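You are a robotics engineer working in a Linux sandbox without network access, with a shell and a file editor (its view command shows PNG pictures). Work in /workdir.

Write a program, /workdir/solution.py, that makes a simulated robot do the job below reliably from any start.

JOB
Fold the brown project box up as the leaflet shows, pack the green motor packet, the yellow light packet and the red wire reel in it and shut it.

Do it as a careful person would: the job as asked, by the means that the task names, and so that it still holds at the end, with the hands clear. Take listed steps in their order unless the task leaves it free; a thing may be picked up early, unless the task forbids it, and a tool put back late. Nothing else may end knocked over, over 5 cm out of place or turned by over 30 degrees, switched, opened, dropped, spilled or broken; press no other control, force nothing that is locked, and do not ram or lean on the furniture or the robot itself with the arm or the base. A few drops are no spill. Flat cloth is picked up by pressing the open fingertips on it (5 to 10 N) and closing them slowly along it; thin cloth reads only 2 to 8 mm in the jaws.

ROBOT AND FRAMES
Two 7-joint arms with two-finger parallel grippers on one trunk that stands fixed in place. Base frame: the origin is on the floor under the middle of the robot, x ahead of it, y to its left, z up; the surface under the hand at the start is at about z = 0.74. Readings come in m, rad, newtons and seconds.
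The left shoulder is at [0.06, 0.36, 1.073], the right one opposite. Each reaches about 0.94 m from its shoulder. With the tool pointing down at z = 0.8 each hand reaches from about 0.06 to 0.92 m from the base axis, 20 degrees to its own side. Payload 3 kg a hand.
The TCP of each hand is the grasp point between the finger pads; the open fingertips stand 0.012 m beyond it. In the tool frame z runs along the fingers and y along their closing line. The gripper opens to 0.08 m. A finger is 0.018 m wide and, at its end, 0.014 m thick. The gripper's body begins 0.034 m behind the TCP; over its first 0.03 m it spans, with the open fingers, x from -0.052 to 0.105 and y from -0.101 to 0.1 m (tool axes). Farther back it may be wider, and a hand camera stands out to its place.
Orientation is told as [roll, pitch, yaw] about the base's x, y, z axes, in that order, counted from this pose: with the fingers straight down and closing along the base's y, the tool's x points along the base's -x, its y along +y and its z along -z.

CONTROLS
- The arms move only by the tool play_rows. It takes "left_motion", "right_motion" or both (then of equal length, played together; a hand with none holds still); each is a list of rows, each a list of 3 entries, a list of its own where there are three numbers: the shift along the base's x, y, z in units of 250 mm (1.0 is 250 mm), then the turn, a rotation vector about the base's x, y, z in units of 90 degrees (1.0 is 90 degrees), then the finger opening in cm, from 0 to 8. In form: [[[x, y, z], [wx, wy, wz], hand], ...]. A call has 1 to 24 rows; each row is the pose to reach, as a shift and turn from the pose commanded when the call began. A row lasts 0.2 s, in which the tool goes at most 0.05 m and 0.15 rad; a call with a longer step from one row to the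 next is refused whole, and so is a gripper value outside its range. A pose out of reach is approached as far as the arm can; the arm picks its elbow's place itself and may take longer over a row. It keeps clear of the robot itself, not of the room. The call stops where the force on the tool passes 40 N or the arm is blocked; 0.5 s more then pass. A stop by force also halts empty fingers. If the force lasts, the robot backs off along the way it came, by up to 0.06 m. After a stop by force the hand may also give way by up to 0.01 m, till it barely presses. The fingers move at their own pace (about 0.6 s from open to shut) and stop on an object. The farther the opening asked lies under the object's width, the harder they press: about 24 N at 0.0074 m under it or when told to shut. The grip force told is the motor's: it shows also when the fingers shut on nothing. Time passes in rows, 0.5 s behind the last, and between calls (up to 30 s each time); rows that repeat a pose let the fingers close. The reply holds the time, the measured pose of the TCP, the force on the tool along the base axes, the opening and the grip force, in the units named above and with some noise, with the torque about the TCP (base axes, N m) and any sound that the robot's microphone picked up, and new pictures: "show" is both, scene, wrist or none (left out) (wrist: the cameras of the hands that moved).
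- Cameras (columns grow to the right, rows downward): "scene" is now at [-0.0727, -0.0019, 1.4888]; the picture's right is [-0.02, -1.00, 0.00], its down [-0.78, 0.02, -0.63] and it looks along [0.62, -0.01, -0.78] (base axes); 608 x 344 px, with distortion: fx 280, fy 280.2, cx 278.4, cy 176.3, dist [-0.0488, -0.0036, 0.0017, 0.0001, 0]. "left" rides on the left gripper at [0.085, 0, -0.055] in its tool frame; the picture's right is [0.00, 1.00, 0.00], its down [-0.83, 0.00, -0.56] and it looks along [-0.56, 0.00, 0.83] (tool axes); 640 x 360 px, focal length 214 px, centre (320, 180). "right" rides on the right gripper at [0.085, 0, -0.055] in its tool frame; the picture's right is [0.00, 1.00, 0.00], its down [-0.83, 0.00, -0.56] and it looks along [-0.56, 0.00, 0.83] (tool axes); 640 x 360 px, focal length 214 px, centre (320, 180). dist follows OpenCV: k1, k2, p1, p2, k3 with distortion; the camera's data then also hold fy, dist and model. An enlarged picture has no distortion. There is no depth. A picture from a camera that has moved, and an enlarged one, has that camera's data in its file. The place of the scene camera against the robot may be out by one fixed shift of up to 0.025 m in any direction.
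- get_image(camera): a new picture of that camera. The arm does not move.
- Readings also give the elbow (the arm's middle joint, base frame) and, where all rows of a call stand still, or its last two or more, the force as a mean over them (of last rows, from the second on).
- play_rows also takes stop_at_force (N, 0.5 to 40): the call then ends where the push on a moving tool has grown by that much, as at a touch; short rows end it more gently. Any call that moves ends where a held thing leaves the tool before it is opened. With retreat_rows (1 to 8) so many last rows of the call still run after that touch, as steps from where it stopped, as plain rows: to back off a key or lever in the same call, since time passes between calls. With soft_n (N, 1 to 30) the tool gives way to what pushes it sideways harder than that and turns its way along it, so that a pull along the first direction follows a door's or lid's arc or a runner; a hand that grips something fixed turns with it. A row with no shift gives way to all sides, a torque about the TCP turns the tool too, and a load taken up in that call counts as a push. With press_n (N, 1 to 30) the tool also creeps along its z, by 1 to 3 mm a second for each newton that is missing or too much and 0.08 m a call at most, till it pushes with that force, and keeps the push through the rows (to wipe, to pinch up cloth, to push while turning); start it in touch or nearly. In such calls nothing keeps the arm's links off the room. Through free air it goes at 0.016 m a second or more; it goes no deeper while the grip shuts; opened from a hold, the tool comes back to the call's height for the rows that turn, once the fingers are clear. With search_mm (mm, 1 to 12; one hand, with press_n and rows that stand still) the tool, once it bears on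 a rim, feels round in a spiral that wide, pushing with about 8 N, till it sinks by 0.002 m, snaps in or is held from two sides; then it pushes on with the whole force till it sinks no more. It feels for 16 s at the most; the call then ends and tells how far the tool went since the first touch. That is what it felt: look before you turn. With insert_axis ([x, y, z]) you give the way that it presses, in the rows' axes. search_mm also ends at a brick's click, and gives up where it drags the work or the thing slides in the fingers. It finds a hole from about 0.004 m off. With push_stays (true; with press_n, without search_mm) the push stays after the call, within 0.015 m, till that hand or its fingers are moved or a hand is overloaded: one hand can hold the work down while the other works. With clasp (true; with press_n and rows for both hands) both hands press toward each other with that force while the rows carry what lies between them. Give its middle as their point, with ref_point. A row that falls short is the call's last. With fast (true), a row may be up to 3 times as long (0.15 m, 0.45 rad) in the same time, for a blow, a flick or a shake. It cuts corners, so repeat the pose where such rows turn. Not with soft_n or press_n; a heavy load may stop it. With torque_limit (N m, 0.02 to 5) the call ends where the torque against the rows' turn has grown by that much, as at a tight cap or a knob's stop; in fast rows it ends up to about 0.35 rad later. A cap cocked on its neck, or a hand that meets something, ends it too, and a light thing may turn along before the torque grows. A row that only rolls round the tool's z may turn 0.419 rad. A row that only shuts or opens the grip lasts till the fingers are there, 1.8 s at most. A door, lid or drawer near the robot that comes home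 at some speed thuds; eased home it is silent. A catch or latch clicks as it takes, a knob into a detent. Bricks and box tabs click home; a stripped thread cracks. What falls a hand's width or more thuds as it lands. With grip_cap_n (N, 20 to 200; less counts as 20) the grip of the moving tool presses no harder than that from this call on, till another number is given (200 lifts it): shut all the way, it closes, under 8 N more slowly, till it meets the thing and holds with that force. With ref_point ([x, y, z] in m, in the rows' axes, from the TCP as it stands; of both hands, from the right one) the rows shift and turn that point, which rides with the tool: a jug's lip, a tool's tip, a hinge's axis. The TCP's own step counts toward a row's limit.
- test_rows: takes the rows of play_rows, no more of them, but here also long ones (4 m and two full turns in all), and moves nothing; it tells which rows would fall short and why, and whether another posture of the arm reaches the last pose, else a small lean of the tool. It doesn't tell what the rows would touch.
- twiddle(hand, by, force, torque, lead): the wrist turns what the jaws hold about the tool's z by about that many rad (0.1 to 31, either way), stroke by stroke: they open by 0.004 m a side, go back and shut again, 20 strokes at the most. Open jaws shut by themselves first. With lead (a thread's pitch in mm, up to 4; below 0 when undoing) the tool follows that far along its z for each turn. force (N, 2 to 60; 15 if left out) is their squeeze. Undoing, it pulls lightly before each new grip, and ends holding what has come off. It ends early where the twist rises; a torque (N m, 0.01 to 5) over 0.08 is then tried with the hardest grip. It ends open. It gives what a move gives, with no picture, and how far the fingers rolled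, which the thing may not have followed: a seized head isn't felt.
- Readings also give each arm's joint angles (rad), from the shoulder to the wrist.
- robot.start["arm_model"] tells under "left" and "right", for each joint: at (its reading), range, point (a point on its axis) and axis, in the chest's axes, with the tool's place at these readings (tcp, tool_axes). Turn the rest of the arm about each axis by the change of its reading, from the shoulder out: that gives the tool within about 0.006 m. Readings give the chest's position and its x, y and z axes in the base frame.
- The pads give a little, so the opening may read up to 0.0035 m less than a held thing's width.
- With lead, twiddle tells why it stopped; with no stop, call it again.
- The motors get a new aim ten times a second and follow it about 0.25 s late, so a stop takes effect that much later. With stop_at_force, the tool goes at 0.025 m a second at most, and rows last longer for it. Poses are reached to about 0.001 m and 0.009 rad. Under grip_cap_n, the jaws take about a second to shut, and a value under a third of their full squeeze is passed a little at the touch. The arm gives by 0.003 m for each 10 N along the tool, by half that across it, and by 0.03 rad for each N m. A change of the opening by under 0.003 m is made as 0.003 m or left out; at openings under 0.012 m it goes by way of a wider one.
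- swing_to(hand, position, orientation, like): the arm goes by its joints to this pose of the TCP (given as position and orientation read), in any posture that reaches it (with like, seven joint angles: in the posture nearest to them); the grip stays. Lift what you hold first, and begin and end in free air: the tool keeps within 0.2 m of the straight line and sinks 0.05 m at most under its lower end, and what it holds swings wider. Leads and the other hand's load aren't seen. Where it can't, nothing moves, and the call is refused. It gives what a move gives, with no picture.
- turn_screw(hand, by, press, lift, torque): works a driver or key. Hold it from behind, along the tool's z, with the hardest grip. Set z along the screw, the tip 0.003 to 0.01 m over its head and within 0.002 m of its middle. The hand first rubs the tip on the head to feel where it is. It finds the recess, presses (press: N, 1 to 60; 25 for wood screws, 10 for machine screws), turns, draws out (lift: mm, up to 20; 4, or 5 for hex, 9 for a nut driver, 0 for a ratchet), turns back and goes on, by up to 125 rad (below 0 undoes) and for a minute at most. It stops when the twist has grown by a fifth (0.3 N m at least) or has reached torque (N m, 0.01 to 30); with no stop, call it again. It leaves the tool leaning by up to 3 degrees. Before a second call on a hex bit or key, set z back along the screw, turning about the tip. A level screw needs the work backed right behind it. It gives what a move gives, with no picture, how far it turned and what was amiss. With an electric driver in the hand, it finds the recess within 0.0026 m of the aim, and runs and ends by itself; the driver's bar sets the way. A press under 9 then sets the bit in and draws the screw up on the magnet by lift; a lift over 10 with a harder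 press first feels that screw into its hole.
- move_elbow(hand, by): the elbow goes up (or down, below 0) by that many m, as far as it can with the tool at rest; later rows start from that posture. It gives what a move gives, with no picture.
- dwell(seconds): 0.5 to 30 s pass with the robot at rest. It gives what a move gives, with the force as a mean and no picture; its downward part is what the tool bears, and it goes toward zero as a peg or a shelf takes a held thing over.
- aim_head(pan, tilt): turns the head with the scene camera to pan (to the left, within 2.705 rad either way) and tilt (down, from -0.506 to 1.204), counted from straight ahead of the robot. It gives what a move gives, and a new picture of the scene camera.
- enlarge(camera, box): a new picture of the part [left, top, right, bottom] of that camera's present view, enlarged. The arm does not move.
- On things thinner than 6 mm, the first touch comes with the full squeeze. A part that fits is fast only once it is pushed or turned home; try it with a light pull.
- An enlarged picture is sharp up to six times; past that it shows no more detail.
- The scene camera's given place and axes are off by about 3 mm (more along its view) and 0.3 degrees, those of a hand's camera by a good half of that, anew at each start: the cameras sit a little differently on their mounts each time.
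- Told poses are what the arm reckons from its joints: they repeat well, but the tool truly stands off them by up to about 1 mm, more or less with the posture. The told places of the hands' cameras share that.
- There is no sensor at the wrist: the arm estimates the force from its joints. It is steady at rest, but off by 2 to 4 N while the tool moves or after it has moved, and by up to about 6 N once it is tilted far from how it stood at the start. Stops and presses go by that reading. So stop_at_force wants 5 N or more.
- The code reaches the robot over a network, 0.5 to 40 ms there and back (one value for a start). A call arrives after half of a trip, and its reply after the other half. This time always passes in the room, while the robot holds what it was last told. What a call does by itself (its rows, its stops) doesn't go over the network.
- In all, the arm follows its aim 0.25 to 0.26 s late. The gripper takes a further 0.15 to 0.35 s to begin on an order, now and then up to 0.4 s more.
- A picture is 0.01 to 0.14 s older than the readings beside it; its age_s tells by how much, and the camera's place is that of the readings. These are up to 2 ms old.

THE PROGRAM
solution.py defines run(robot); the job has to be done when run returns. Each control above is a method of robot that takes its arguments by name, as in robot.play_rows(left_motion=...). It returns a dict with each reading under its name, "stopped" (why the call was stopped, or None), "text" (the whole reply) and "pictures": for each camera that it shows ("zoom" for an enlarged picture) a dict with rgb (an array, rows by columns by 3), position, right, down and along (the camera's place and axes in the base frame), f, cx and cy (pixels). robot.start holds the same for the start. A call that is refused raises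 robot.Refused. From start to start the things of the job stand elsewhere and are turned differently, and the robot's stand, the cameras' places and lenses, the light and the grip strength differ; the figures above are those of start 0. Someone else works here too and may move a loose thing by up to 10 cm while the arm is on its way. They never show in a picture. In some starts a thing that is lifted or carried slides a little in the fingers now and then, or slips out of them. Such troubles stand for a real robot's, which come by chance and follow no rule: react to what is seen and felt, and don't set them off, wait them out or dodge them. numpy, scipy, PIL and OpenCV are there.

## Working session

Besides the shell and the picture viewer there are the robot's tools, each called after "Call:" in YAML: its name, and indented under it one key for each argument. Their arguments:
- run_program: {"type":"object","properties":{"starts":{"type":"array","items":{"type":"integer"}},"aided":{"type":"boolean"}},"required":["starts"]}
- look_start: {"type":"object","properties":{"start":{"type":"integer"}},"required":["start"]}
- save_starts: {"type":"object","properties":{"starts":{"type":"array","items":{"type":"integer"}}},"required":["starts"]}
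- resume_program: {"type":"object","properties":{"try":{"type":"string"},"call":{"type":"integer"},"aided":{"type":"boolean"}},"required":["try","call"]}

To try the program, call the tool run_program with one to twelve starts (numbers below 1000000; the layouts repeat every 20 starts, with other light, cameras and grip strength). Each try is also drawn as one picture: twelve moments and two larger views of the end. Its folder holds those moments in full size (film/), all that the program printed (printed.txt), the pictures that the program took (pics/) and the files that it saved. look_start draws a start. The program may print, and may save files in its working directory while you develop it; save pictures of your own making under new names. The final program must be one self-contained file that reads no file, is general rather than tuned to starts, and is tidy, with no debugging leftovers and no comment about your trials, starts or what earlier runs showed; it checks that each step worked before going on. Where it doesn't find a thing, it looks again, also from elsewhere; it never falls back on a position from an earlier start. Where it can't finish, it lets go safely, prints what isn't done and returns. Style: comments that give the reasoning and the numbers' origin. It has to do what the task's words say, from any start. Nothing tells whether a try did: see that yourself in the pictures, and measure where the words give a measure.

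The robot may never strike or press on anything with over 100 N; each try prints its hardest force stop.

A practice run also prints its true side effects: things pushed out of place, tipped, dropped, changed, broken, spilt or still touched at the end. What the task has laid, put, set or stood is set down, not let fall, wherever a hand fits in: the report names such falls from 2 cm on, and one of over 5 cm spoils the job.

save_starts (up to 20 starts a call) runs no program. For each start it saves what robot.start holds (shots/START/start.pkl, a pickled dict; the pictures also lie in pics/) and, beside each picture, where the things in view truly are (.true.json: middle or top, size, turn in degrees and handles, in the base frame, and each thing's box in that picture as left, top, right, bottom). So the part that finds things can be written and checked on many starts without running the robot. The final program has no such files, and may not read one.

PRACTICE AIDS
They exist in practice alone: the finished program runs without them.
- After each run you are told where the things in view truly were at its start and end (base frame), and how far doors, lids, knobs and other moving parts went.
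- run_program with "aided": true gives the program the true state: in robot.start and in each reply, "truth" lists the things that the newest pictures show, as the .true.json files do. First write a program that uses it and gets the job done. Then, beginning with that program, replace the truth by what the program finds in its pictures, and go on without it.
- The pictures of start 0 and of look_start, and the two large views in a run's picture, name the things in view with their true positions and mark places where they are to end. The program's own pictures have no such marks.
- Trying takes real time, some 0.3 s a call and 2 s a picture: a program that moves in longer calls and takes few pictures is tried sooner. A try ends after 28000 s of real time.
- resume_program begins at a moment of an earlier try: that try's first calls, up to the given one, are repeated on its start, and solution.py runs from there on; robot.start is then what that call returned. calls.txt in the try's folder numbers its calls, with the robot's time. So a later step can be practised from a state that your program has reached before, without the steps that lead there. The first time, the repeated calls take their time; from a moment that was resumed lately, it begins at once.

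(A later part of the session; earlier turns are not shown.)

```bash
cd /workdir && cat src/h_job*
```

```text
# ---------------------------------------------------------------- the job

SWEEP = 262         # the turning blank reaches 207 from its middle, a packet 35 from its own; 20 to spare
# The fingertips' heights. A thing may slip out, and must then fall by less than 50 mm.
GRIP = 4            # over the underside of a thing that they hold
LOW = 38            # for carrying over the other things, which are 20 high, even if it slides by 14
OVER_WALL = 53      # for carrying over the walls, which are 45.5 high


class Job(Folder):
    def __init__(self, robot):
        super().__init__(robot)
        self.top = self.edge = self.room = self.work = None
        self.load = None                # (hand, the thing that it holds, its pose where it took it)

    def floor(self, point):
        """The height of what a thing lies on there: the box's floor or the table."""
        return 3.0 * np.all(abs(self.box.local(point)[:2]) < [89, 56])

    def sightings(self, item):
        """(picture, where to seek in it, how far): where the thing last was, then all over the table,
        and at last through the hands' cameras, which see round what may hide it."""
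        if item in self.found:
            near = self.found[item].frame.c
            yield self.close_up(near[None], 140), near, 220
        self.stand_back()
        middle = self.box.point(0, MIDDLE)
        for near in (middle + [x, y, 0] for x in (0, 250, -200) for y in (0, 300, -300)):
            yield self.close_up(near[None], 190), near, 300
        for x, y in ((450, 400), (520, 300), (520, 170)):
            self.arms.travel(230, **{hand: hovering(hand, x, y, 230) for hand in SIDE})
            views = [self.picture(hand) for hand in SIDE]
            self.stand_back()
            yield from ((view, middle, 450) for view in views)

    def spot(self, item):
        for view, near, within in self.sightings(item):
            found = find_item(view, item, near, within, self.floor(near))
            if found:
                self.found[item] = found
                return found
        raise Upset(f'the {item.name} is not to be seen')

    def survey(self, number):
        self.find_box()
        self.calibrate()
        self.top = TopView(self.picture('scene'))
        self.edge, self.room = self.top.room(self.box, [self.spot(item).frame.c for item in ITEMS])
        # The hands reach out to these lines round the blank, whose floor has to lie well on the table.
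        lines = np.vstack([[0, MIDDLE] + 245 * unit(np.linspace(-40, 50, 12)).T]
                          + [np.linspace((-60, y), (110, y), 12) for y in (-270, 330)])
        places = self.top.xy[(self.top.xy[..., 0] > self.edge + 120) & (abs(self.top.xy[..., 1] + 50) < 100)]
        room = self.room[tuple(np.moveaxis(self.top.cell(places[:, None] + lines), -1, 0))].min(1)
        # From the arm model: the wrists' places for the near wing, the far wing and the near side, and
        # how far from its shoulder a wrist has to be for the arm neither to meet itself nor to be stretched.
        near_wing, far_wing, near_side = (np.linalg.norm(places + wrist - SHOULDER * [1, side], axis=1)
                                          for wrist, side in (((-210, 235), 1), ((225, 190), 1), ((-155, -32), -1)))
        wanting = np.maximum([300 - near_wing, far_wing - 735, 320 - near_side, 8 - room, 25 - room], 0)
        # All else being equal, both arms work most at ease round x = 525 and y = -50.
        cost = [3, 3, 2, 6, 1] @ wanting + np.linalg.norm((places - [525, -50]) * [0.2, 0.1], axis=1)
        self.work = Frame(*places[cost.argmin()], 0)
        return True

    def out_of_the_way(self, xy, spare=0):
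        """Whether these places are clear of the blank as it slides to its work place and turns."""
        return np.all([np.linalg.norm(xy - frame.point(0, MIDDLE)[:2], axis=-1) > SWEEP + spare
                       for frame in (self.box, self.work)], 0)

    def free_place(self, item, hand, near, allowed):
        """The allowed place on the table nearest to `near` where that hand can set the thing down."""
        xy = self.top.xy
        cost = np.linalg.norm(xy - near[:2], axis=2) + 1000 * ~allowed
        # The hand needs more room behind a thing than beside it: the leaflet stands high.
        cost += 20 * np.maximum(50 - np.minimum(self.room, np.roll(self.room, -20, 0)), 0)
        cost += 20 * np.maximum(self.edge + 45 - xy[..., 0], 0)
        # Pointing down, a hand reaches from 370 to 750 mm from its shoulder with ease.
        cost += 20 * np.maximum(abs(np.linalg.norm(xy - SHOULDER * [1, SIDE[hand]], axis=2) - 560) - 190, 0)
        for other in set(ITEMS) - {item}:
            cost += 20 * np.maximum(90 - np.linalg.norm(xy - self.found[other].frame.c[:2], axis=2), 0)
        return xy[np.unravel_index(cost.argmin(), cost.shape)]

    def lower(self, hand, q):
        """Goes straight down onto q, feeling its way. Returns by how much it was stopped short."""
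        height = self.arms.aim[hand].p[2] - q.p[2]
        way = [moved(q, z=z) for z in np.linspace(height, 0, 2 + int(height / 5))[1:]]
        touched = self.arms.move(hand, way, stop_at_force=8)
        return self.arms.pose(hand).p[2] - q.p[2] if touched else 0

    def grip(self, item, hand, number):
        """Takes the thing across its width, low down: it may slide by 10 mm and still be held."""
        found = self.spot(item)
        self.stand_back(OTHER[hand])

        def over(z):
            # Of the two ways round, the one is taken that has the camera away from the other hand.
            turn = wrap(2 * found.frame.yaw, ACROSS[hand]) / 2 if found.size[0] > found.size[1] else ACROSS[hand]
            floor = self.floor(found.frame.c)
            opening = found.size[1] + (9 if floor else 22 - 4 * number)
            return Frame(*found.frame.c[:2], turn).pose(0, 0, floor + z, 0, opening)
        # Someone may move the thing while the hand is on its way, so it looks till nothing has changed.
        for _ in range(4):
            if np.linalg.norm(found.frame.c[:2] - SHOULDER * [1, SIDE[hand]]) > 820:
                raise Upset(f'the {item.name} is out of reach')
            self.arms.travel(70, **{hand: over(62)})
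            seen, before = find_item(self.picture(hand), item, found.frame.c, 150, self.floor(found.frame.c)), found
            if not seen:
                self.stand_back(hand)
            found = self.found[item] = seen or self.spot(item)
            if np.linalg.norm(found.frame.c - before.frame.c) < 12:
                break
        else:
            raise Upset(f'the {item.name} does not lie still')
        self.arms.travel(55, **{hand: over(55 if self.floor(found.frame.c) else found.size[2] + 8)})
        if self.lower(hand, over(GRIP)) > 4:
            raise Upset(f'the fingers came down on the {item.name}')
        for _ in range(2):
            self.arms.move(hand, [self.arms.aim[hand]._replace(o=0)])
        if not -6 < self.arms.pose(hand).o - found.size[1] < 4:
            raise Upset(f'the fingers missed the {item.name}')
        self.load = hand, item, self.arms.aim[hand]

    def lift_toward(self, goal):
        """Starts the load on its way to a goal in or beyond the box. It stays low till the walls are
        within 50 mm, and is then seen not to have slid, or it would catch on them."""
        hand, item, q = self.load
        before, (frame, size) = self.picture(hand), self.found[item]
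        way = np.linspace(q.p, goal.p)
        near = np.all(abs(self.box.local(way)[:, :2]) < [139, 106], 1).argmax()
        self.arms.travel(LOW, **{hand: Pose(np.r_[way[near, :2], TABLE + OVER_WALL], goal.R if near else q.R, 0)})
        if drift(before, self.picture(hand), item_solid(frame, size, self.floor(q.p))) > 4:
            raise Upset('the thing has slid in the fingers')

    def set_down(self, q, high):
        """Takes the load to q, with the fingertips `high` over the table, lets go of it there and rises."""
        hand = self.load[0]
        self.arms.travel(high, **{hand: moved(q, z=TABLE + high - q.p[2])})
        # A thing that has slid touches early, but by less than the fingers' hold on it.
        if self.lower(hand, moved(q, z=-0.5)) > 16:
            raise Upset('something is in the way')
        self.unload()
        q = self.arms.aim[hand]._replace(o=self.arms.pose(hand).o + 7)
        self.arms.move(hand, [q])
        self.arms.move(hand, [q] + [moved(q, z=z) for z in (5, 20, 55)])

    def unload(self):
        """The thing is to be sought under the hand from now on."""
        (hand, item, _), self.load = self.load, None
        self.found[item] = self.found[item]._replace(frame=Frame(*self.arms.pose(hand).p[:2], 0))

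    def let_go(self):
        """What a hand still holds is first put back where it was taken; it may well hang lower by now."""
        if self.load and self.arms.pose(self.load[0]).o > 10:
            with suppress(Upset):
                self.set_down(self.load[2], OVER_WALL + 4)
        if self.load:
            self.unload()
        super().let_go()

    def make_room(self, number):
        for item in ITEMS:
            if not self.out_of_the_way(self.spot(item).frame.c[:2]):
                hand = 'left' if self.found[item].frame.c[1] > self.box.point(0, MIDDLE)[1] else 'right'
                self.grip(item, hand, number)
                place = self.free_place(item, hand, self.found[item].frame.c, self.out_of_the_way(self.top.xy, 10))
                self.set_down(Frame(*place, 0).pose(0, 0, GRIP, ACROSS[hand] / 2), LOW)
        self.stand_back()
        return all(self.out_of_the_way(self.spot(item).frame.c[:2]) for item in ITEMS)

    def turn_blank(self, number):
        """Turns and slides the blank to its work place, squeezed between the backs of two fingers."""
        def hands(slid, turned, x, z):
            yaw = (1 - turned) * self.box.yaw
            middle = slid * self.work.point(0, MIDDLE) + (1 - slid) * self.box.point(0, MIDDLE)
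            frame = Frame(*(middle - MIDDLE * about('z', yaw)[:, 1])[:2], yaw)
            return {hand: frame.pose(side * way * (x + BACK), 25 + 10 * side, z, ACROSS[hand],
                                     ly=12 * side, ref=(0, HALF * side)) for hand, side in SIDE.items()}

        def eased(steps):
            """Shares from 0 to 1 that set off and end gently, so that the arms keep in step."""
            return (1 - cosd(np.linspace(0, 180, 3 + int(steps))[1:])) / 2

        def ways(rows):
            return {hand: [hands(*row)[hand] for row in rows] for hand in SIDE}
        self.look()
        way = 1 if self.box.yaw > 0 else -1
        self.arms.travel(90, **hands(0, 0, 143, 20))
        self.look()
        # The sides' edges lie at 131.5. Pressed in by 3.5 mm each and raised a little, they don't slip.
        self.skim(lambda low: ways([(0, 0, 143, 8), (0, 0, 143, 3), (0, 0, 139, low + 1)]
                                   + [(0, 0, x, low) for x in (135, 132, 130, 128)]), number)
        # It slides first, so that the corners sweep where there is room.
        distance = np.linalg.norm(self.box.point(0, MIDDLE) - self.work.point(0, MIDDLE))
        self.arms.play(ways([(0, 0, 128, 2), (0, 0, 128, 4)] + [(share, 0, 128, 4) for share in eased(distance / 10)]))
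        self.arms.play(ways([(1, share, 128, 4) for share in eased(abs(self.box.yaw) / 5)]))
        self.arms.play(ways([(1, 1, x, z) for x, z in ((128, 2.5), (128, 1.5), (132, 1.5), (138, 2.5), (138, 70))]))
        self.box = self.work
        self.step_aside(*SIDE)
        self.look()
        return abs(self.box.yaw) < 7 and np.linalg.norm(self.box.c - self.work.c) < 12 + 4 * number

    def in_front(self, xy, spare=0):
        """Whether these places lie before the front wall, with room for the right hand's fingers."""
        return (xy - self.box.c[:2]) @ self.box.R[:2, 1] < -95 - spare

    def bring_round(self, number):
        """Once the lid is up it bars the left hand's way, so all things go to the right one's side."""
        self.release()
        for item in ITEMS:
            if not self.in_front(self.spot(item).frame.c[:2]):
                self.grip(item, 'left', number)
                near = self.box.point(item.slot[0], -120)
                place = self.free_place(item, 'left', near, self.in_front(self.top.xy, 20))
                goal = Frame(*place, 0).pose(0, 0, GRIP, ACROSS['left'])
                self.lift_toward(goal)
                self.set_down(goal, OVER_WALL)
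                self.step_aside('left')
        self.step_aside('right')
        self.look()
        return all(self.in_front(self.spot(item).frame.c[:2]) for item in ITEMS)

    def packed(self, item, slack):
        """Whether the thing lies flat in its slot."""
        self.step_aside('right')
        self.look()
        frame, size = self.spot(item)
        return size == item.size and np.linalg.norm(frame.c - self.box.point(*item.slot)) < slack

    def pack(self, item, number):
        self.release()
        if not self.packed(item, 7 + 3 * number):
            self.grip(item, 'right', number)
            self.lift_toward(self.box.pose(*item.slot, 0, ACROSS['right']))
            self.look()
            self.set_down(self.box.pose(*item.slot, 3 + GRIP, ACROSS['right']), OVER_WALL)
            return self.packed(item, 7 + 3 * number)
        return True

    def check_packing(self, number):
        return all(self.floor(self.spot(item).frame.c) or self.pack(item, number) for item in ITEMS)

    def steps(self):
        """(what, step, the creases that it moves), in the leaflet's order."""
        yield 'find the blank and the things', self.survey
        yield 'clear the table round the blank', self.make_room
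        yield 'turn the blank', self.turn_blank
        for end in (1, -1):
            yield f'fold the {END[end]}side', partial(self.fold_side, end), END[end] + 'side'
        for end in END:
            ear = END[end] + 'front ear'
            yield f'fold the {ear}', partial(self.fold_ear, end, -1), END[end] + 'side', ear
        yield 'raise the front wall', self.raise_front_wall, 'front wall', 'wall top'
        yield 'lock the front wall', self.roll_front_wall, 'front wall', 'wall top', 'inner wall'
        for end in END:
            ear = END[end] + 'back ear'
            yield f'fold the {ear}', partial(self.fold_ear, end, 1), ear
        yield 'bring the things round to the front', self.bring_round
        yield 'raise the back wall', self.raise_back_wall, 'lid', 'back wall'
        for end in END:
            yield f'fold the {END[end]}wing', partial(self.fold_wing, end), 'lid', 'back wall', END[end] + 'wing'
        yield 'fold the flap', self.fold_flap, 'lid', 'back wall', 'flap'
        for item in ITEMS:
            yield f'pack the {item.name}', partial(self.pack, item)
        yield 'see that all is packed', self.check_packing
        yield 'shut the box', self.shut, 'lid', 'back wall'


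def run(robot):
    job = Job(robot)
    steps = list(job.steps())
    try:
        while steps:
            job.attempt(*steps[0])
            steps.pop(0)
    except GiveUp:
        print('Not done: ' + '; '.join(step[0] for step in steps) + '.')
        job.let_go()
    try:
        job.stand_back()
    except Upset as trouble:
        print(f'The hands could not stand back: {trouble}.')
```

```bash
cd /workdir && cat src/b_view* src/c_model* src/d_find*
```

```text
# ---------------------------------------------------------------- pictures

class View:
    """A picture with its camera. `fix` corrects the camera's mount: a shift and a turn (rad) in
    its own axes. Hues are log(red / green) and log(green / blue), less the table's, `white`."""

    def __init__(self, picture, fix, white):
        self.picture, self.fix = picture, fix
        rgb = picture['rgb'].astype(np.float32)
        self.axes = np.array([picture['right'], picture['down'], picture['along']])
        self.place = 1000 * np.array(picture['position'])
        # Ratios of the channels don't change with shade, and a colour cast only shifts their logs.
        red, green, blue = np.log(cv2.GaussianBlur(rgb, (0, 0), 0.8) + 4).transpose(2, 0, 1)
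        self.hue = np.dstack([red - green, green - blue]) - np.float32(white)
        self.brown = self.hue.sum(2)
        self.light = np.log(rgb.mean(2) + 4)

    def project(self, points, fix=None):
        fix = self.fix if fix is None else fix
        d = ((points - self.place) @ self.axes.T - fix[:3]) @ matrix(fix[3:])
        xy = d[..., :2] / np.maximum(d[..., 2:], 1.0)
        k1, k2, p1, p2, _ = self.picture.get('dist', np.zeros(5))
        x, y = np.moveaxis(np.clip(xy, -2, 2), -1, 0)
        r2 = x * x + y * y
        xy = xy * (1 + k1 * r2 + k2 * r2 * r2)[..., None] + np.stack(
            [2 * p1 * x * y + p2 * (r2 + 2 * x * x), p1 * (r2 + 2 * y * y) + 2 * p2 * x * y], -1)
        return self.picture['f'] * xy + [self.picture['cx'] - 0.5, self.picture['cy'] - 0.5]

    def on_plane(self, uv, z):
        """The point at height z that shows at this pixel."""
        eye = self.place + self.fix[:3] @ self.axes
        to_base = matrix(self.fix[3:]).T @ self.axes
        aim = np.zeros(2)
        for _ in range(5):
            aim += (uv - self.project(eye + 500 * np.r_[aim, 1] @ to_base)) / self.picture['f']
        ray = np.r_[aim, 1] @ to_base
        return eye + ray * (z - eye[2]) / min(ray[2], -1e-3)

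    def scale(self, point):
        """Pixels per mm at that point."""
        return self.picture['f'] / max((point - self.place) @ self.axes[2], 30.0)

    @staticmethod
    def sample(image, uv):
        """The image at these pixels, nan outside it."""
        if image.ndim == 3:
            return np.stack([View.sample(layer, uv) for layer in image.transpose(2, 0, 1)], -1)
        return ndimage.map_coordinates(image, [uv[..., 1], uv[..., 0]], order=1, cval=np.nan)


# ---------------------------------------------------------------- the blank

def whole(*half):
    """An outline from its right half."""
    return np.array([*half, *[(-x, y) for x, y in half[::-1]]], float)


def panels():
    """name: (parent, a point of the crease, the crease's direction, convex outline) of the flat
    blank, measured in rectified close-ups. The card is 3 thick and bends about its middle."""
    found = {'floor': (None, (0, 0), (1, 0), whole((89, -56.6), (89, 56.6))),
             'front wall': ('floor', (0, -56.6), (-1, 0), whole((90.3, -99.6), (90.3, -56.6))),
             'wall top': ('front wall', (0, -99.6), (-1, 0), whole((86.5, -106.5), (86.5, -99.6))),
             'inner wall': ('wall top', (0, -106.5), (-1, 0), whole((83.7, -145.5), (86.5, -106.5))),
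             'back wall': ('floor', (0, 56.6), (1, 0), whole((89, 56.6), (89, 99.6))),
             'lid': ('back wall', (0, 99.6), (1, 0), whole((84.7, 99.6), (84.7, 202.7))),
             'flap': ('lid', (0, 202.7), (1, 0), whole((79, 202.7), (67, 237.3)))}
    for s, end in ((-1, 'near '), (1, 'far ')):
        for name, parent, point, axis, outline in (
                ('side', 'floor', (89, 0), (0, -s), ((89, -53), (131.5, -53), (131.5, 53), (89, 53))),
                ('front ear', end + 'side', (0, -53), (-1, 0),
                 ((93, -53), (93, -107.6), (121, -107.6), (130, -87), (130, -53))),
                ('back ear', end + 'side', (0, 53), (1, 0),
                 ((93, 53), (130, 53), (130, 86), (120.5, 103.5), (93, 103.5))),
                ('tab', 'inner wall', (0, -145.5), (-1, 0), ((32, -145.5), (34, -148.7), (66, -148.7), (68, -145.5))),
                ('wing', 'lid', (84.7, 0), (0, -s),
                 ((84.7, 105), (98, 111.5), (110, 128), (120, 146.5), (120, 183), (84.7, 196)))):
            found[end + name] = (parent, (s * point[0], point[1]), axis, np.array(outline, float) * [s, 1])
    return found


PANELS = panels()


def folded(angles):
    """name: (R, t) that takes a panel from the flat blank to its place at these crease angles."""
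    placed = {None: (np.eye(3), np.zeros(3))}
    for name, (parent, point, axis, _) in PANELS.items():
        R, t = placed[parent]
        turn = matrix(np.radians(angles.get(name, 0.0)) * np.array([*axis, 0.0]))
        point = np.array([*point, 1.5])
        placed[name] = (R @ turn, R @ (point - turn @ point) + t)
    return placed


def slab(outline, height):
    return np.array([[x, y, z] for z in (0.0, height) for x, y in outline])


def silhouette(view, solids):
    cover = np.zeros(view.light.shape, np.uint8)
    for corners in solids:
        uv = np.clip(view.project(corners), -5000, 5000)
        cv2.fillConvexPoly(cover, cv2.convexHull(np.round(16 * uv).astype(np.int32)), 1, shift=4)
    return cover


def rim(view, solids):
    """Points along the joint silhouette of convex solids, given by their corners.

    Each is (solid, corner, next corner, share of the way between them) and comes with its
    outward normal in the picture."""
    points, normals, pixels = [], [], []
    for k, corners in enumerate(solids):
        uv = np.clip(view.project(corners), -5000, 5000)
        hull = cv2.convexHull(uv.astype(np.float32), returnPoints=False).ravel()
        for i, j in zip(hull, np.roll(hull, -1)):
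            along = uv[j] - uv[i]
            count = int(np.linalg.norm(along) / 5)
            for share in (np.arange(count) + 0.5) / max(count, 1):
                points.append((k, i, j, share))
                normals.append(np.array([along[1], -along[0]]) / np.linalg.norm(along))
                pixels.append(uv[i] + share * along)
    points, normals, pixels = np.reshape(points, (-1, 4)), np.reshape(normals, (-1, 2)), np.reshape(pixels, (-1, 2))
    cover = silhouette(view, solids).astype(np.float32)
    free = np.all([view.sample(cover, pixels + d * normals) < 0.1 for d in (2.5, 5, 8)], 0)
    return points[free], normals[free]


def on_rim(points, solids):
    first = np.cumsum([0] + [len(s) for s in solids])[points[:, 0].astype(int)]
    corners, share = np.vstack(solids), points[:, 3:]
    return corners[first + points[:, 1].astype(int)] * (1 - share) + corners[first + points[:, 2].astype(int)] * share


def edge_offsets(image, uv, normals, reach, contrast):
    """How far along each normal `image` falls most steeply; nan where it falls by less than
    `contrast`, as where a hand is in the way."""
    steps = np.arange(-reach - 3, reach + 3.01, 0.5)
    across = normals[:, ::-1] * [1, -1]
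    profile = np.mean([View.sample(image, (uv + t * across)[:, None] + steps[:, None] * normals[:, None])
                       for t in (-2, 0, 2)], 0)
    seen = ~np.isnan(profile).any(1)
    profile = np.nan_to_num(profile)
    slope = -ndimage.gaussian_filter1d(profile, 2, axis=1, order=1, mode='nearest')
    rows, at = np.arange(len(uv)), slope[:, 6:-6].argmax(1) + 6
    before, peak, after = (slope[rows, at + d] for d in (-1, 0, 1))
    fine = np.clip((after - before) / (2 * np.maximum(2 * peak - before - after, 1e-9)), -1, 1)
    seen &= (profile[rows, at - 6] - profile[rows, at + 6] > contrast) & (peak >= np.maximum(before, after))
    return np.where(seen, steps[at] + 0.5 * fine, np.nan)


def align(views, shape, start, spread, reaches, contrast=0.17):
    """Moves a model onto the edges in pictures (robust Gauss-Newton).

    views: (view, image that is high on the thing, its camera's fix as a function of the unknowns).
    shape: the model's solids as a function of the unknowns, which are held to `start` by `spread`.
    reaches: how far edges are sought in each round, in mm.
    Returns the unknowns and, for each view, the share of the rim that has an edge within 1.5 mm."""
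    start, spread = np.array(start, float), np.array(spread, float)
    x = start.copy()
    for reach in reaches:
        nudged = [x + 0.01 * d for d in np.diag(spread)]
        solids, others = shape(x), [shape(y) for y in nudged]
        rows, misses = [], []
        for view, image, fix in views:
            view.fix = fix(x)
            points, normals = rim(view, solids)
            if not len(points):
                return x, np.zeros(len(views))
            places = on_rim(points, solids)
            uv, scale = view.project(places), view.scale(places.mean(0))
            misses.append(edge_offsets(image, uv, normals, max(2.5, round(reach * scale)), contrast) / scale)
            rows.append(np.transpose([((view.project(on_rim(points, s), fix(y)) - uv) * normals).sum(1)
                                      for s, y in zip(others, nudged)]) / (0.01 * scale))
        # Neighbouring points share their errors: a picture is worth some 60 measurements to 1 mm.
        worth = np.concatenate([~np.isnan(miss) * min(1, 60 / len(miss)) for miss in misses])
        J, miss, step = np.vstack(rows), np.nan_to_num(np.concatenate(misses)), np.zeros(len(x))
        for soft in (reach, reach / 2, reach / 4, reach / 4):
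            weight = worth / (1 + ((miss - J @ step) / max(soft, 0.8)) ** 2) ** 2
            step = np.linalg.solve(J.T @ (weight[:, None] * J) + np.eye(len(x)),
                                   J.T @ (weight * miss) - (x - start) / spread)
        x = x + step * spread
    return x, np.array([np.mean(abs(miss - J @ step) < 1.5) for miss, J in zip(misses, rows)])


def box_solids(frame, angles):
    placed = folded(angles)
    return [frame.place(slab(panel[3], 3.0) @ placed[name][0].T + placed[name][1]) for name, panel in PANELS.items()]


# ---------------------------------------------------------------- finding things

CARD_HUE = np.array([0.15, 0.18])
MIDDLE = 44.0       # Y of the flat blank's middle


def table_look(view):
    """The table's hue and brightness. Most of what lies in front of the robot is bare table, so
    the commonest hue there is its hue."""
    x, y = np.meshgrid(np.arange(370, 770, 4.0), np.arange(-380, 380, 4.0))
    seen = view.sample(np.dstack([view.hue, view.light]), view.project(np.dstack([x, y, np.full_like(x, TABLE)])))
    seen = seen[~np.isnan(seen[..., 0])]
    look = np.median(seen, 0)
    for _ in range(6):
        look = np.median(seen[np.linalg.norm((seen - look)[:, :2], axis=1) < 0.07], 0)
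    return look[:2], look[2]


def card_and_table(hue):
    """Where hues are those of card, of bare table and of the robot. Card that lies in the shade
    of card is up to twice as brown; the robot is grey, so less brown than the table."""
    brown = hue @ CARD_HUE / (CARD_HUE @ CARD_HUE)
    off = abs(hue @ [CARD_HUE[1], -CARD_HUE[0]]) / np.linalg.norm(CARD_HUE)
    return (brown > 0.5) & (brown < 2.4) & (off < 0.1), (abs(brown) < 0.27) & (off < 0.05), brown < -0.35


class BoxView:
    """A picture of the box, to be held against the model."""

    def __init__(self, view):
        self.view = view
        self.card, self.bare, robot = card_and_table(view.hue)
        self.patches = ndimage.label(self.card)[0]
        self.brown = np.where(ndimage.binary_opening(robot), np.nan, view.brown)
        self.cut = self.brown - view.light / 2      # cut edges are both browner and darker than faces
        self.plain = np.minimum(self.brown, CARD_HUE.sum())     # without the dark seams

    def misfit(self, frame, angles, slack=0):
        """The area (mm2) where card shows in place of table or table in place of card, leaving out
        what lies within `slack` pixels of the model's outline. Brown that hangs together with
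        nothing in that outline, as the leaflet's drawings, is not the box's."""
        cover = silhouette(self.view, box_solids(frame, angles))
        kernel = np.ones((2 * slack + 1,) * 2, np.uint8)
        ours = np.bincount(self.patches[self.card & (cover > 0)], minlength=self.patches.max() + 1) > 0
        wrong = self.bare & (cv2.erode(cover, kernel) > 0) | ours[self.patches] & (cv2.dilate(cover, kernel) == 0)
        return wrong.sum() / self.view.scale(frame.c) ** 2

    def cut_edges(self, frame, angles, name):
        """The length (mm) over which that panel's edges lie on lines that look like cut edges."""
        total, scale = 0.0, self.view.scale(frame.c)
        uv = self.view.project(box_solids(frame, angles)[list(PANELS).index(name)].reshape(2, -1, 3).mean(0))
        for a, b in zip(uv, np.roll(uv, -1, 0)):
            length = np.linalg.norm(b - a)
            pieces = int(length / scale / 8)      # the flutes make a dash every 8 mm or so
            if pieces:
                line = np.linspace(a, b, 8 * pieces).reshape(pieces, 8, 2)
                normal = (b - a)[::-1] * [1, -1] / length
                left, on, right = (View.sample(self.cut, line + 3.2 * scale * d * normal).mean(1) for d in (-1, 0, 1))
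                total += 8 * np.nansum(np.clip((on - np.maximum(left, right)) / 0.2, 0, 1))
        return total

    def crease(self, frame, angles, name):
        """The angles with that crease's fitted anew. The lid's direction shows much better than the
        back wall's, so it is kept while that is tried."""
        def turned(angle):
            lid = angles.get('lid', 0) + (angles.get(name, 0) - angle) * (name == 'back wall')
            return {**angles, 'lid': lid, name: angle}

        def fit(angle):
            # Where a panel shows only by its edge, the angle that was expected wins a near tie.
            score = -self.misfit(frame, turned(angle)) / 10 - 0.15 * abs(angle - angles.get(name, 0))
            # Once the lid is down, the seams round it would pass for its edges.
            return score + (self.cut_edges(frame, turned(angle), name) if angles.get('lid', 0) < 70 else 0)
        rough = max(np.arange(-14 if name.endswith(' ear') else 0, 126, 2.0), key=fit)
        return turned(max(rough + np.arange(-1.5, 2, 0.5), key=fit))

    def place(self, frame, angles, loose, reaches):
        """The box's frame, with the `loose` creases left some play, and the share of its outline that fits."""
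        def shape(x):
            return box_solids(Frame(*x[:3]), {**angles, **dict(zip(loose, x[3:]))})
        x, share = align([(self.view, self.plain if reaches[0] > 5 else self.brown, lambda x: self.view.fix)], shape,
                         [*frame.c[:2], frame.yaw, *map(angles.get, loose)],
                         [reaches[0], reaches[0], reaches[0] / 2] + [3] * len(loose), reaches)
        return Frame(*x[:3]), share[0]


class TopView:
    """The table as seen from straight above, with rows along x and columns along y."""
    STEP = 4.0

    def __init__(self, view):
        x, y = np.meshgrid(np.arange(120, 1100, self.STEP), np.arange(-700, 700, self.STEP), indexing='ij')
        self.xy, self.eye = np.dstack([x, y]), view.place
        uv = view.project(np.dstack([x, y, np.full_like(x, TABLE)]))
        hue = np.nan_to_num(view.sample(view.hue, uv), nan=9.0)
        light = np.nan_to_num(view.sample(ndimage.gaussian_filter(view.light, 1), uv))
        self.card = card_and_table(hue)[0]
        # The floor has the table's hue but little more than half its brightness.
        self.bare = card_and_table(ndimage.gaussian_filter(hue, (1, 1, 0)))[1] & (light > table_look(view)[1] - 0.3)

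    def cell(self, point):
        cell = np.round((np.asarray(point)[..., :2] - self.xy[0, 0]) / self.STEP).astype(int)
        return np.clip(cell, 0, np.array(self.card.shape) - 1)

    def cover(self, frame, angles):
        """The cells that the box hides from the camera."""
        mask = np.zeros(self.card.shape, np.uint8)
        for corners in box_solids(frame, angles):
            shadow = self.eye + (corners - self.eye) * (TABLE - self.eye[2]) / (corners[:, 2:] - self.eye[2])
            cv2.fillConvexPoly(mask, cv2.convexHull(self.cell(shadow)[:, ::-1].astype(np.int32)), 1)
        return mask > 0

    def box(self, angles, near, within):
        """The box's rough place within that distance of `near`, by matching the shape that it would
        show there, and the share of that shape that matches."""
        best, half, allowed = (0.0, None), 62, np.linalg.norm(self.xy - near[:2], axis=2) < within
        row, column = self.cell(near)
        card = np.pad(self.card, half).astype(np.float32)
        for yaw in range(0, 360, 5):
            shift = about('z', yaw)[:2, 1] * MIDDLE
            mask = np.pad(self.cover(Frame(*(self.xy[row, column] - shift), yaw), angles), half)
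            mask = mask[row:row + 2 * half + 1, column:column + 2 * half + 1]
            pattern = 2.0 * mask - ndimage.binary_dilation(mask, iterations=5)
            score = allowed * cv2.matchTemplate(card, pattern.astype(np.float32), cv2.TM_CCORR) / mask.sum()
            if score.max() > best[0]:
                best = (score.max(), Frame(*(self.xy[np.unravel_index(score.argmax(), score.shape)] - shift), yaw))
        return best[::-1]

    def room(self, frame, spots):
        """The x of the table's front edge and, for each cell, how far it is from the other edges
        and from all but the job's things (below zero: how far within them)."""
        ours = self.cover(frame, {})
        for spot in spots:
            ours |= np.linalg.norm(self.xy - spot[:2], axis=2) < 45
        table = ndimage.binary_opening(self.bare, iterations=2)
        # The things' shadows count as table too.
        parts, _ = ndimage.label(table | ndimage.binary_dilation(ours, iterations=4))
        free = parts == parts[tuple(self.cell(frame.c))]
        edge = ((free & table).sum(1) > 200 / self.STEP).argmax()
        free[:edge + 4] = True
        free = ndimage.binary_closing(np.pad(free, 2, 'edge'), iterations=2)[2:-2, 2:-2]
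        # The table's front face and its rounded edge show as the first 20 mm.
        return (self.xy[edge, 0, 0] + 20,
                self.STEP * (ndimage.distance_transform_edt(free) - ndimage.distance_transform_edt(~free)))


# A thing's pixels are those whose hue, weighed by `tint`, passes `least`: about halfway between its
# own and those of card and table. The slots keep 4 mm between things, fingers and walls.
Item = namedtuple('Item', 'name size tint least slot')
ITEMS = (Item('green motor packet', (58, 38, 20), (-1.0, 0.0), 0.22, (37, -13)),
         Item('yellow light packet', (55, 36, 18), (-0.3, 1.0), 0.36, (-37, -13)),
         Item('red wire reel', (42, 42, 20), (1.0, -0.6), 0.3, (0, 32)))
Found = namedtuple('Found', 'frame size')       # the frame's X runs along the thing's length


def item_solid(frame, size, floor):
    if size[0] == size[1]:
        # Only the reel's label and wire are red; its white flanges stand 3 mm beyond them.
        outline = (size[0] / 2 - 3) * unit(np.arange(0, 360, 30)).T
    else:
        outline = whole((size[0] / 2, -size[1] / 2), (size[0] / 2, size[1] / 2))
    return frame.place(slab(outline, size[2]) + [0, 0, floor])


def overlap(a, b):
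    """Shared area over joint area of two convex outlines."""
    a, b = (cv2.convexHull(np.float32(points)) for points in (a, b))
    shared = cv2.intersectConvexConvex(a, b)[0]
    return shared / max(cv2.contourArea(a) + cv2.contourArea(b) - shared, 1.0)


def lettering(view):
    """The picture's fine detail."""
    return ndimage.gaussian_filter(view.light, 1) - ndimage.gaussian_filter(view.light, 2.5)


def patches(view, item, gap):
    """(outline, handicap) of each patch in the thing's colour; `gap` pixels of lettering are bridged."""
    tints = {other: view.hue @ np.float32(other.tint) / other.least for other in ITEMS}
    tint, rough = tints[item], abs(lettering(view)) > 0.03
    # Near black, hues are mere grain; and blue would pass for green.
    likely = (tint == np.max(list(tints.values()), 0)) & (view.light > 2.6) & (view.hue[..., 1] > -0.29)
    # Glare may wash out much of a glossy packet, so a patch may also grow into half the tint.
    for mask, handicap in ((likely & (tint > 1), 0), (likely & (tint > 0.5), 0.12)):
        parts, _ = ndimage.label(ndimage.binary_dilation(ndimage.binary_opening(mask), iterations=gap))
        for k, window in enumerate(ndimage.find_objects(parts), 1):
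            own = mask[window] & (parts[window] == k)
            pixels = np.argwhere(own)[:, ::-1] + [window[1].start, window[0].start]
            cut_off = pixels.min() < 2 or (pixels + 2 >= mask.shape[::-1]).any()
            if len(pixels) >= 15 and not cut_off and np.mean(tint[window][own] > 1) > 0.25:
                # A hand may cut a piece of a packet's size out of the green shirt. But that is plain, whereas
                # lettering roughens about half of a thing.
                inside = ndimage.binary_erosion(ndimage.binary_fill_holes(parts[window] == k), iterations=gap + 3)
                plain = rough[window][inside].sum() < 0.42 * inside.sum()
                yield cv2.convexHull(np.float32(pixels))[:, 0], handicap + 0.22 * plain


def find_item(view, item, near, within, floor=0.0):
    """The thing of that colour and shape that lies within this distance of `near`, or None."""
    length, width, height = item.size
    lying = [item.size] if length == width else [item.size, (length, height, width)]
    best = (0.6, None)
    for hull, handicap in patches(view, item, max(1, round(3 * view.scale(near)))):
        for size in lying:
            place = view.on_plane((hull.min(0) + hull.max(0)) / 2, TABLE + floor + size[2] / 2)
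            if np.linalg.norm((place - near)[:2]) > within:
                continue
            for yaw in range(0, 180, 10):
                frame = Frame(*place[:2], yaw)
                # A packet is taken to stand on its side only where that fits clearly better.
                score = (overlap(hull, view.project(item_solid(frame, size, floor)))
                         - handicap - 0.08 * (size != item.size))
                if score > best[0]:
                    best = (score, Found(frame, size))
    if best[1] is None:
        return None
    frame, size = best[1]
    # Blur makes a thing look a little larger or smaller: with its size left free, opposite edges count alike.
    x, _ = align([(view, view.hue @ np.float32(item.tint), lambda x: view.fix)],
                 lambda x: [item_solid(Frame(*x[:3]), np.multiply(size, [x[3], x[3], 1]), floor)],
                 [*frame.c[:2], frame.yaw, 1], (3, 3, 8, 0.06), (6, 4, 3), 0.2)
    return Found(Frame(*x[:3]), size)


def drift(before, after, solid, reach=24):
    """By how many mm the lettering on this solid has moved from one picture to the next."""
    a, b = (np.tanh(30 * lettering(view)) for view in (before, after))
    inside = ndimage.binary_erosion(silhouette(before, [solid]), iterations=4)
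    rows, columns = ndimage.find_objects(inside.astype(int))[0]
    window = np.pad(b, reach)[rows.start:rows.stop + 2 * reach, columns.start:columns.stop + 2 * reach]
    score = cv2.matchTemplate(window, (a * inside)[rows, columns], cv2.TM_CCORR)
    shift = np.subtract(np.unravel_index(score.argmax(), score.shape), reach)
    return np.linalg.norm(shift) / before.scale(solid.mean(0))
```

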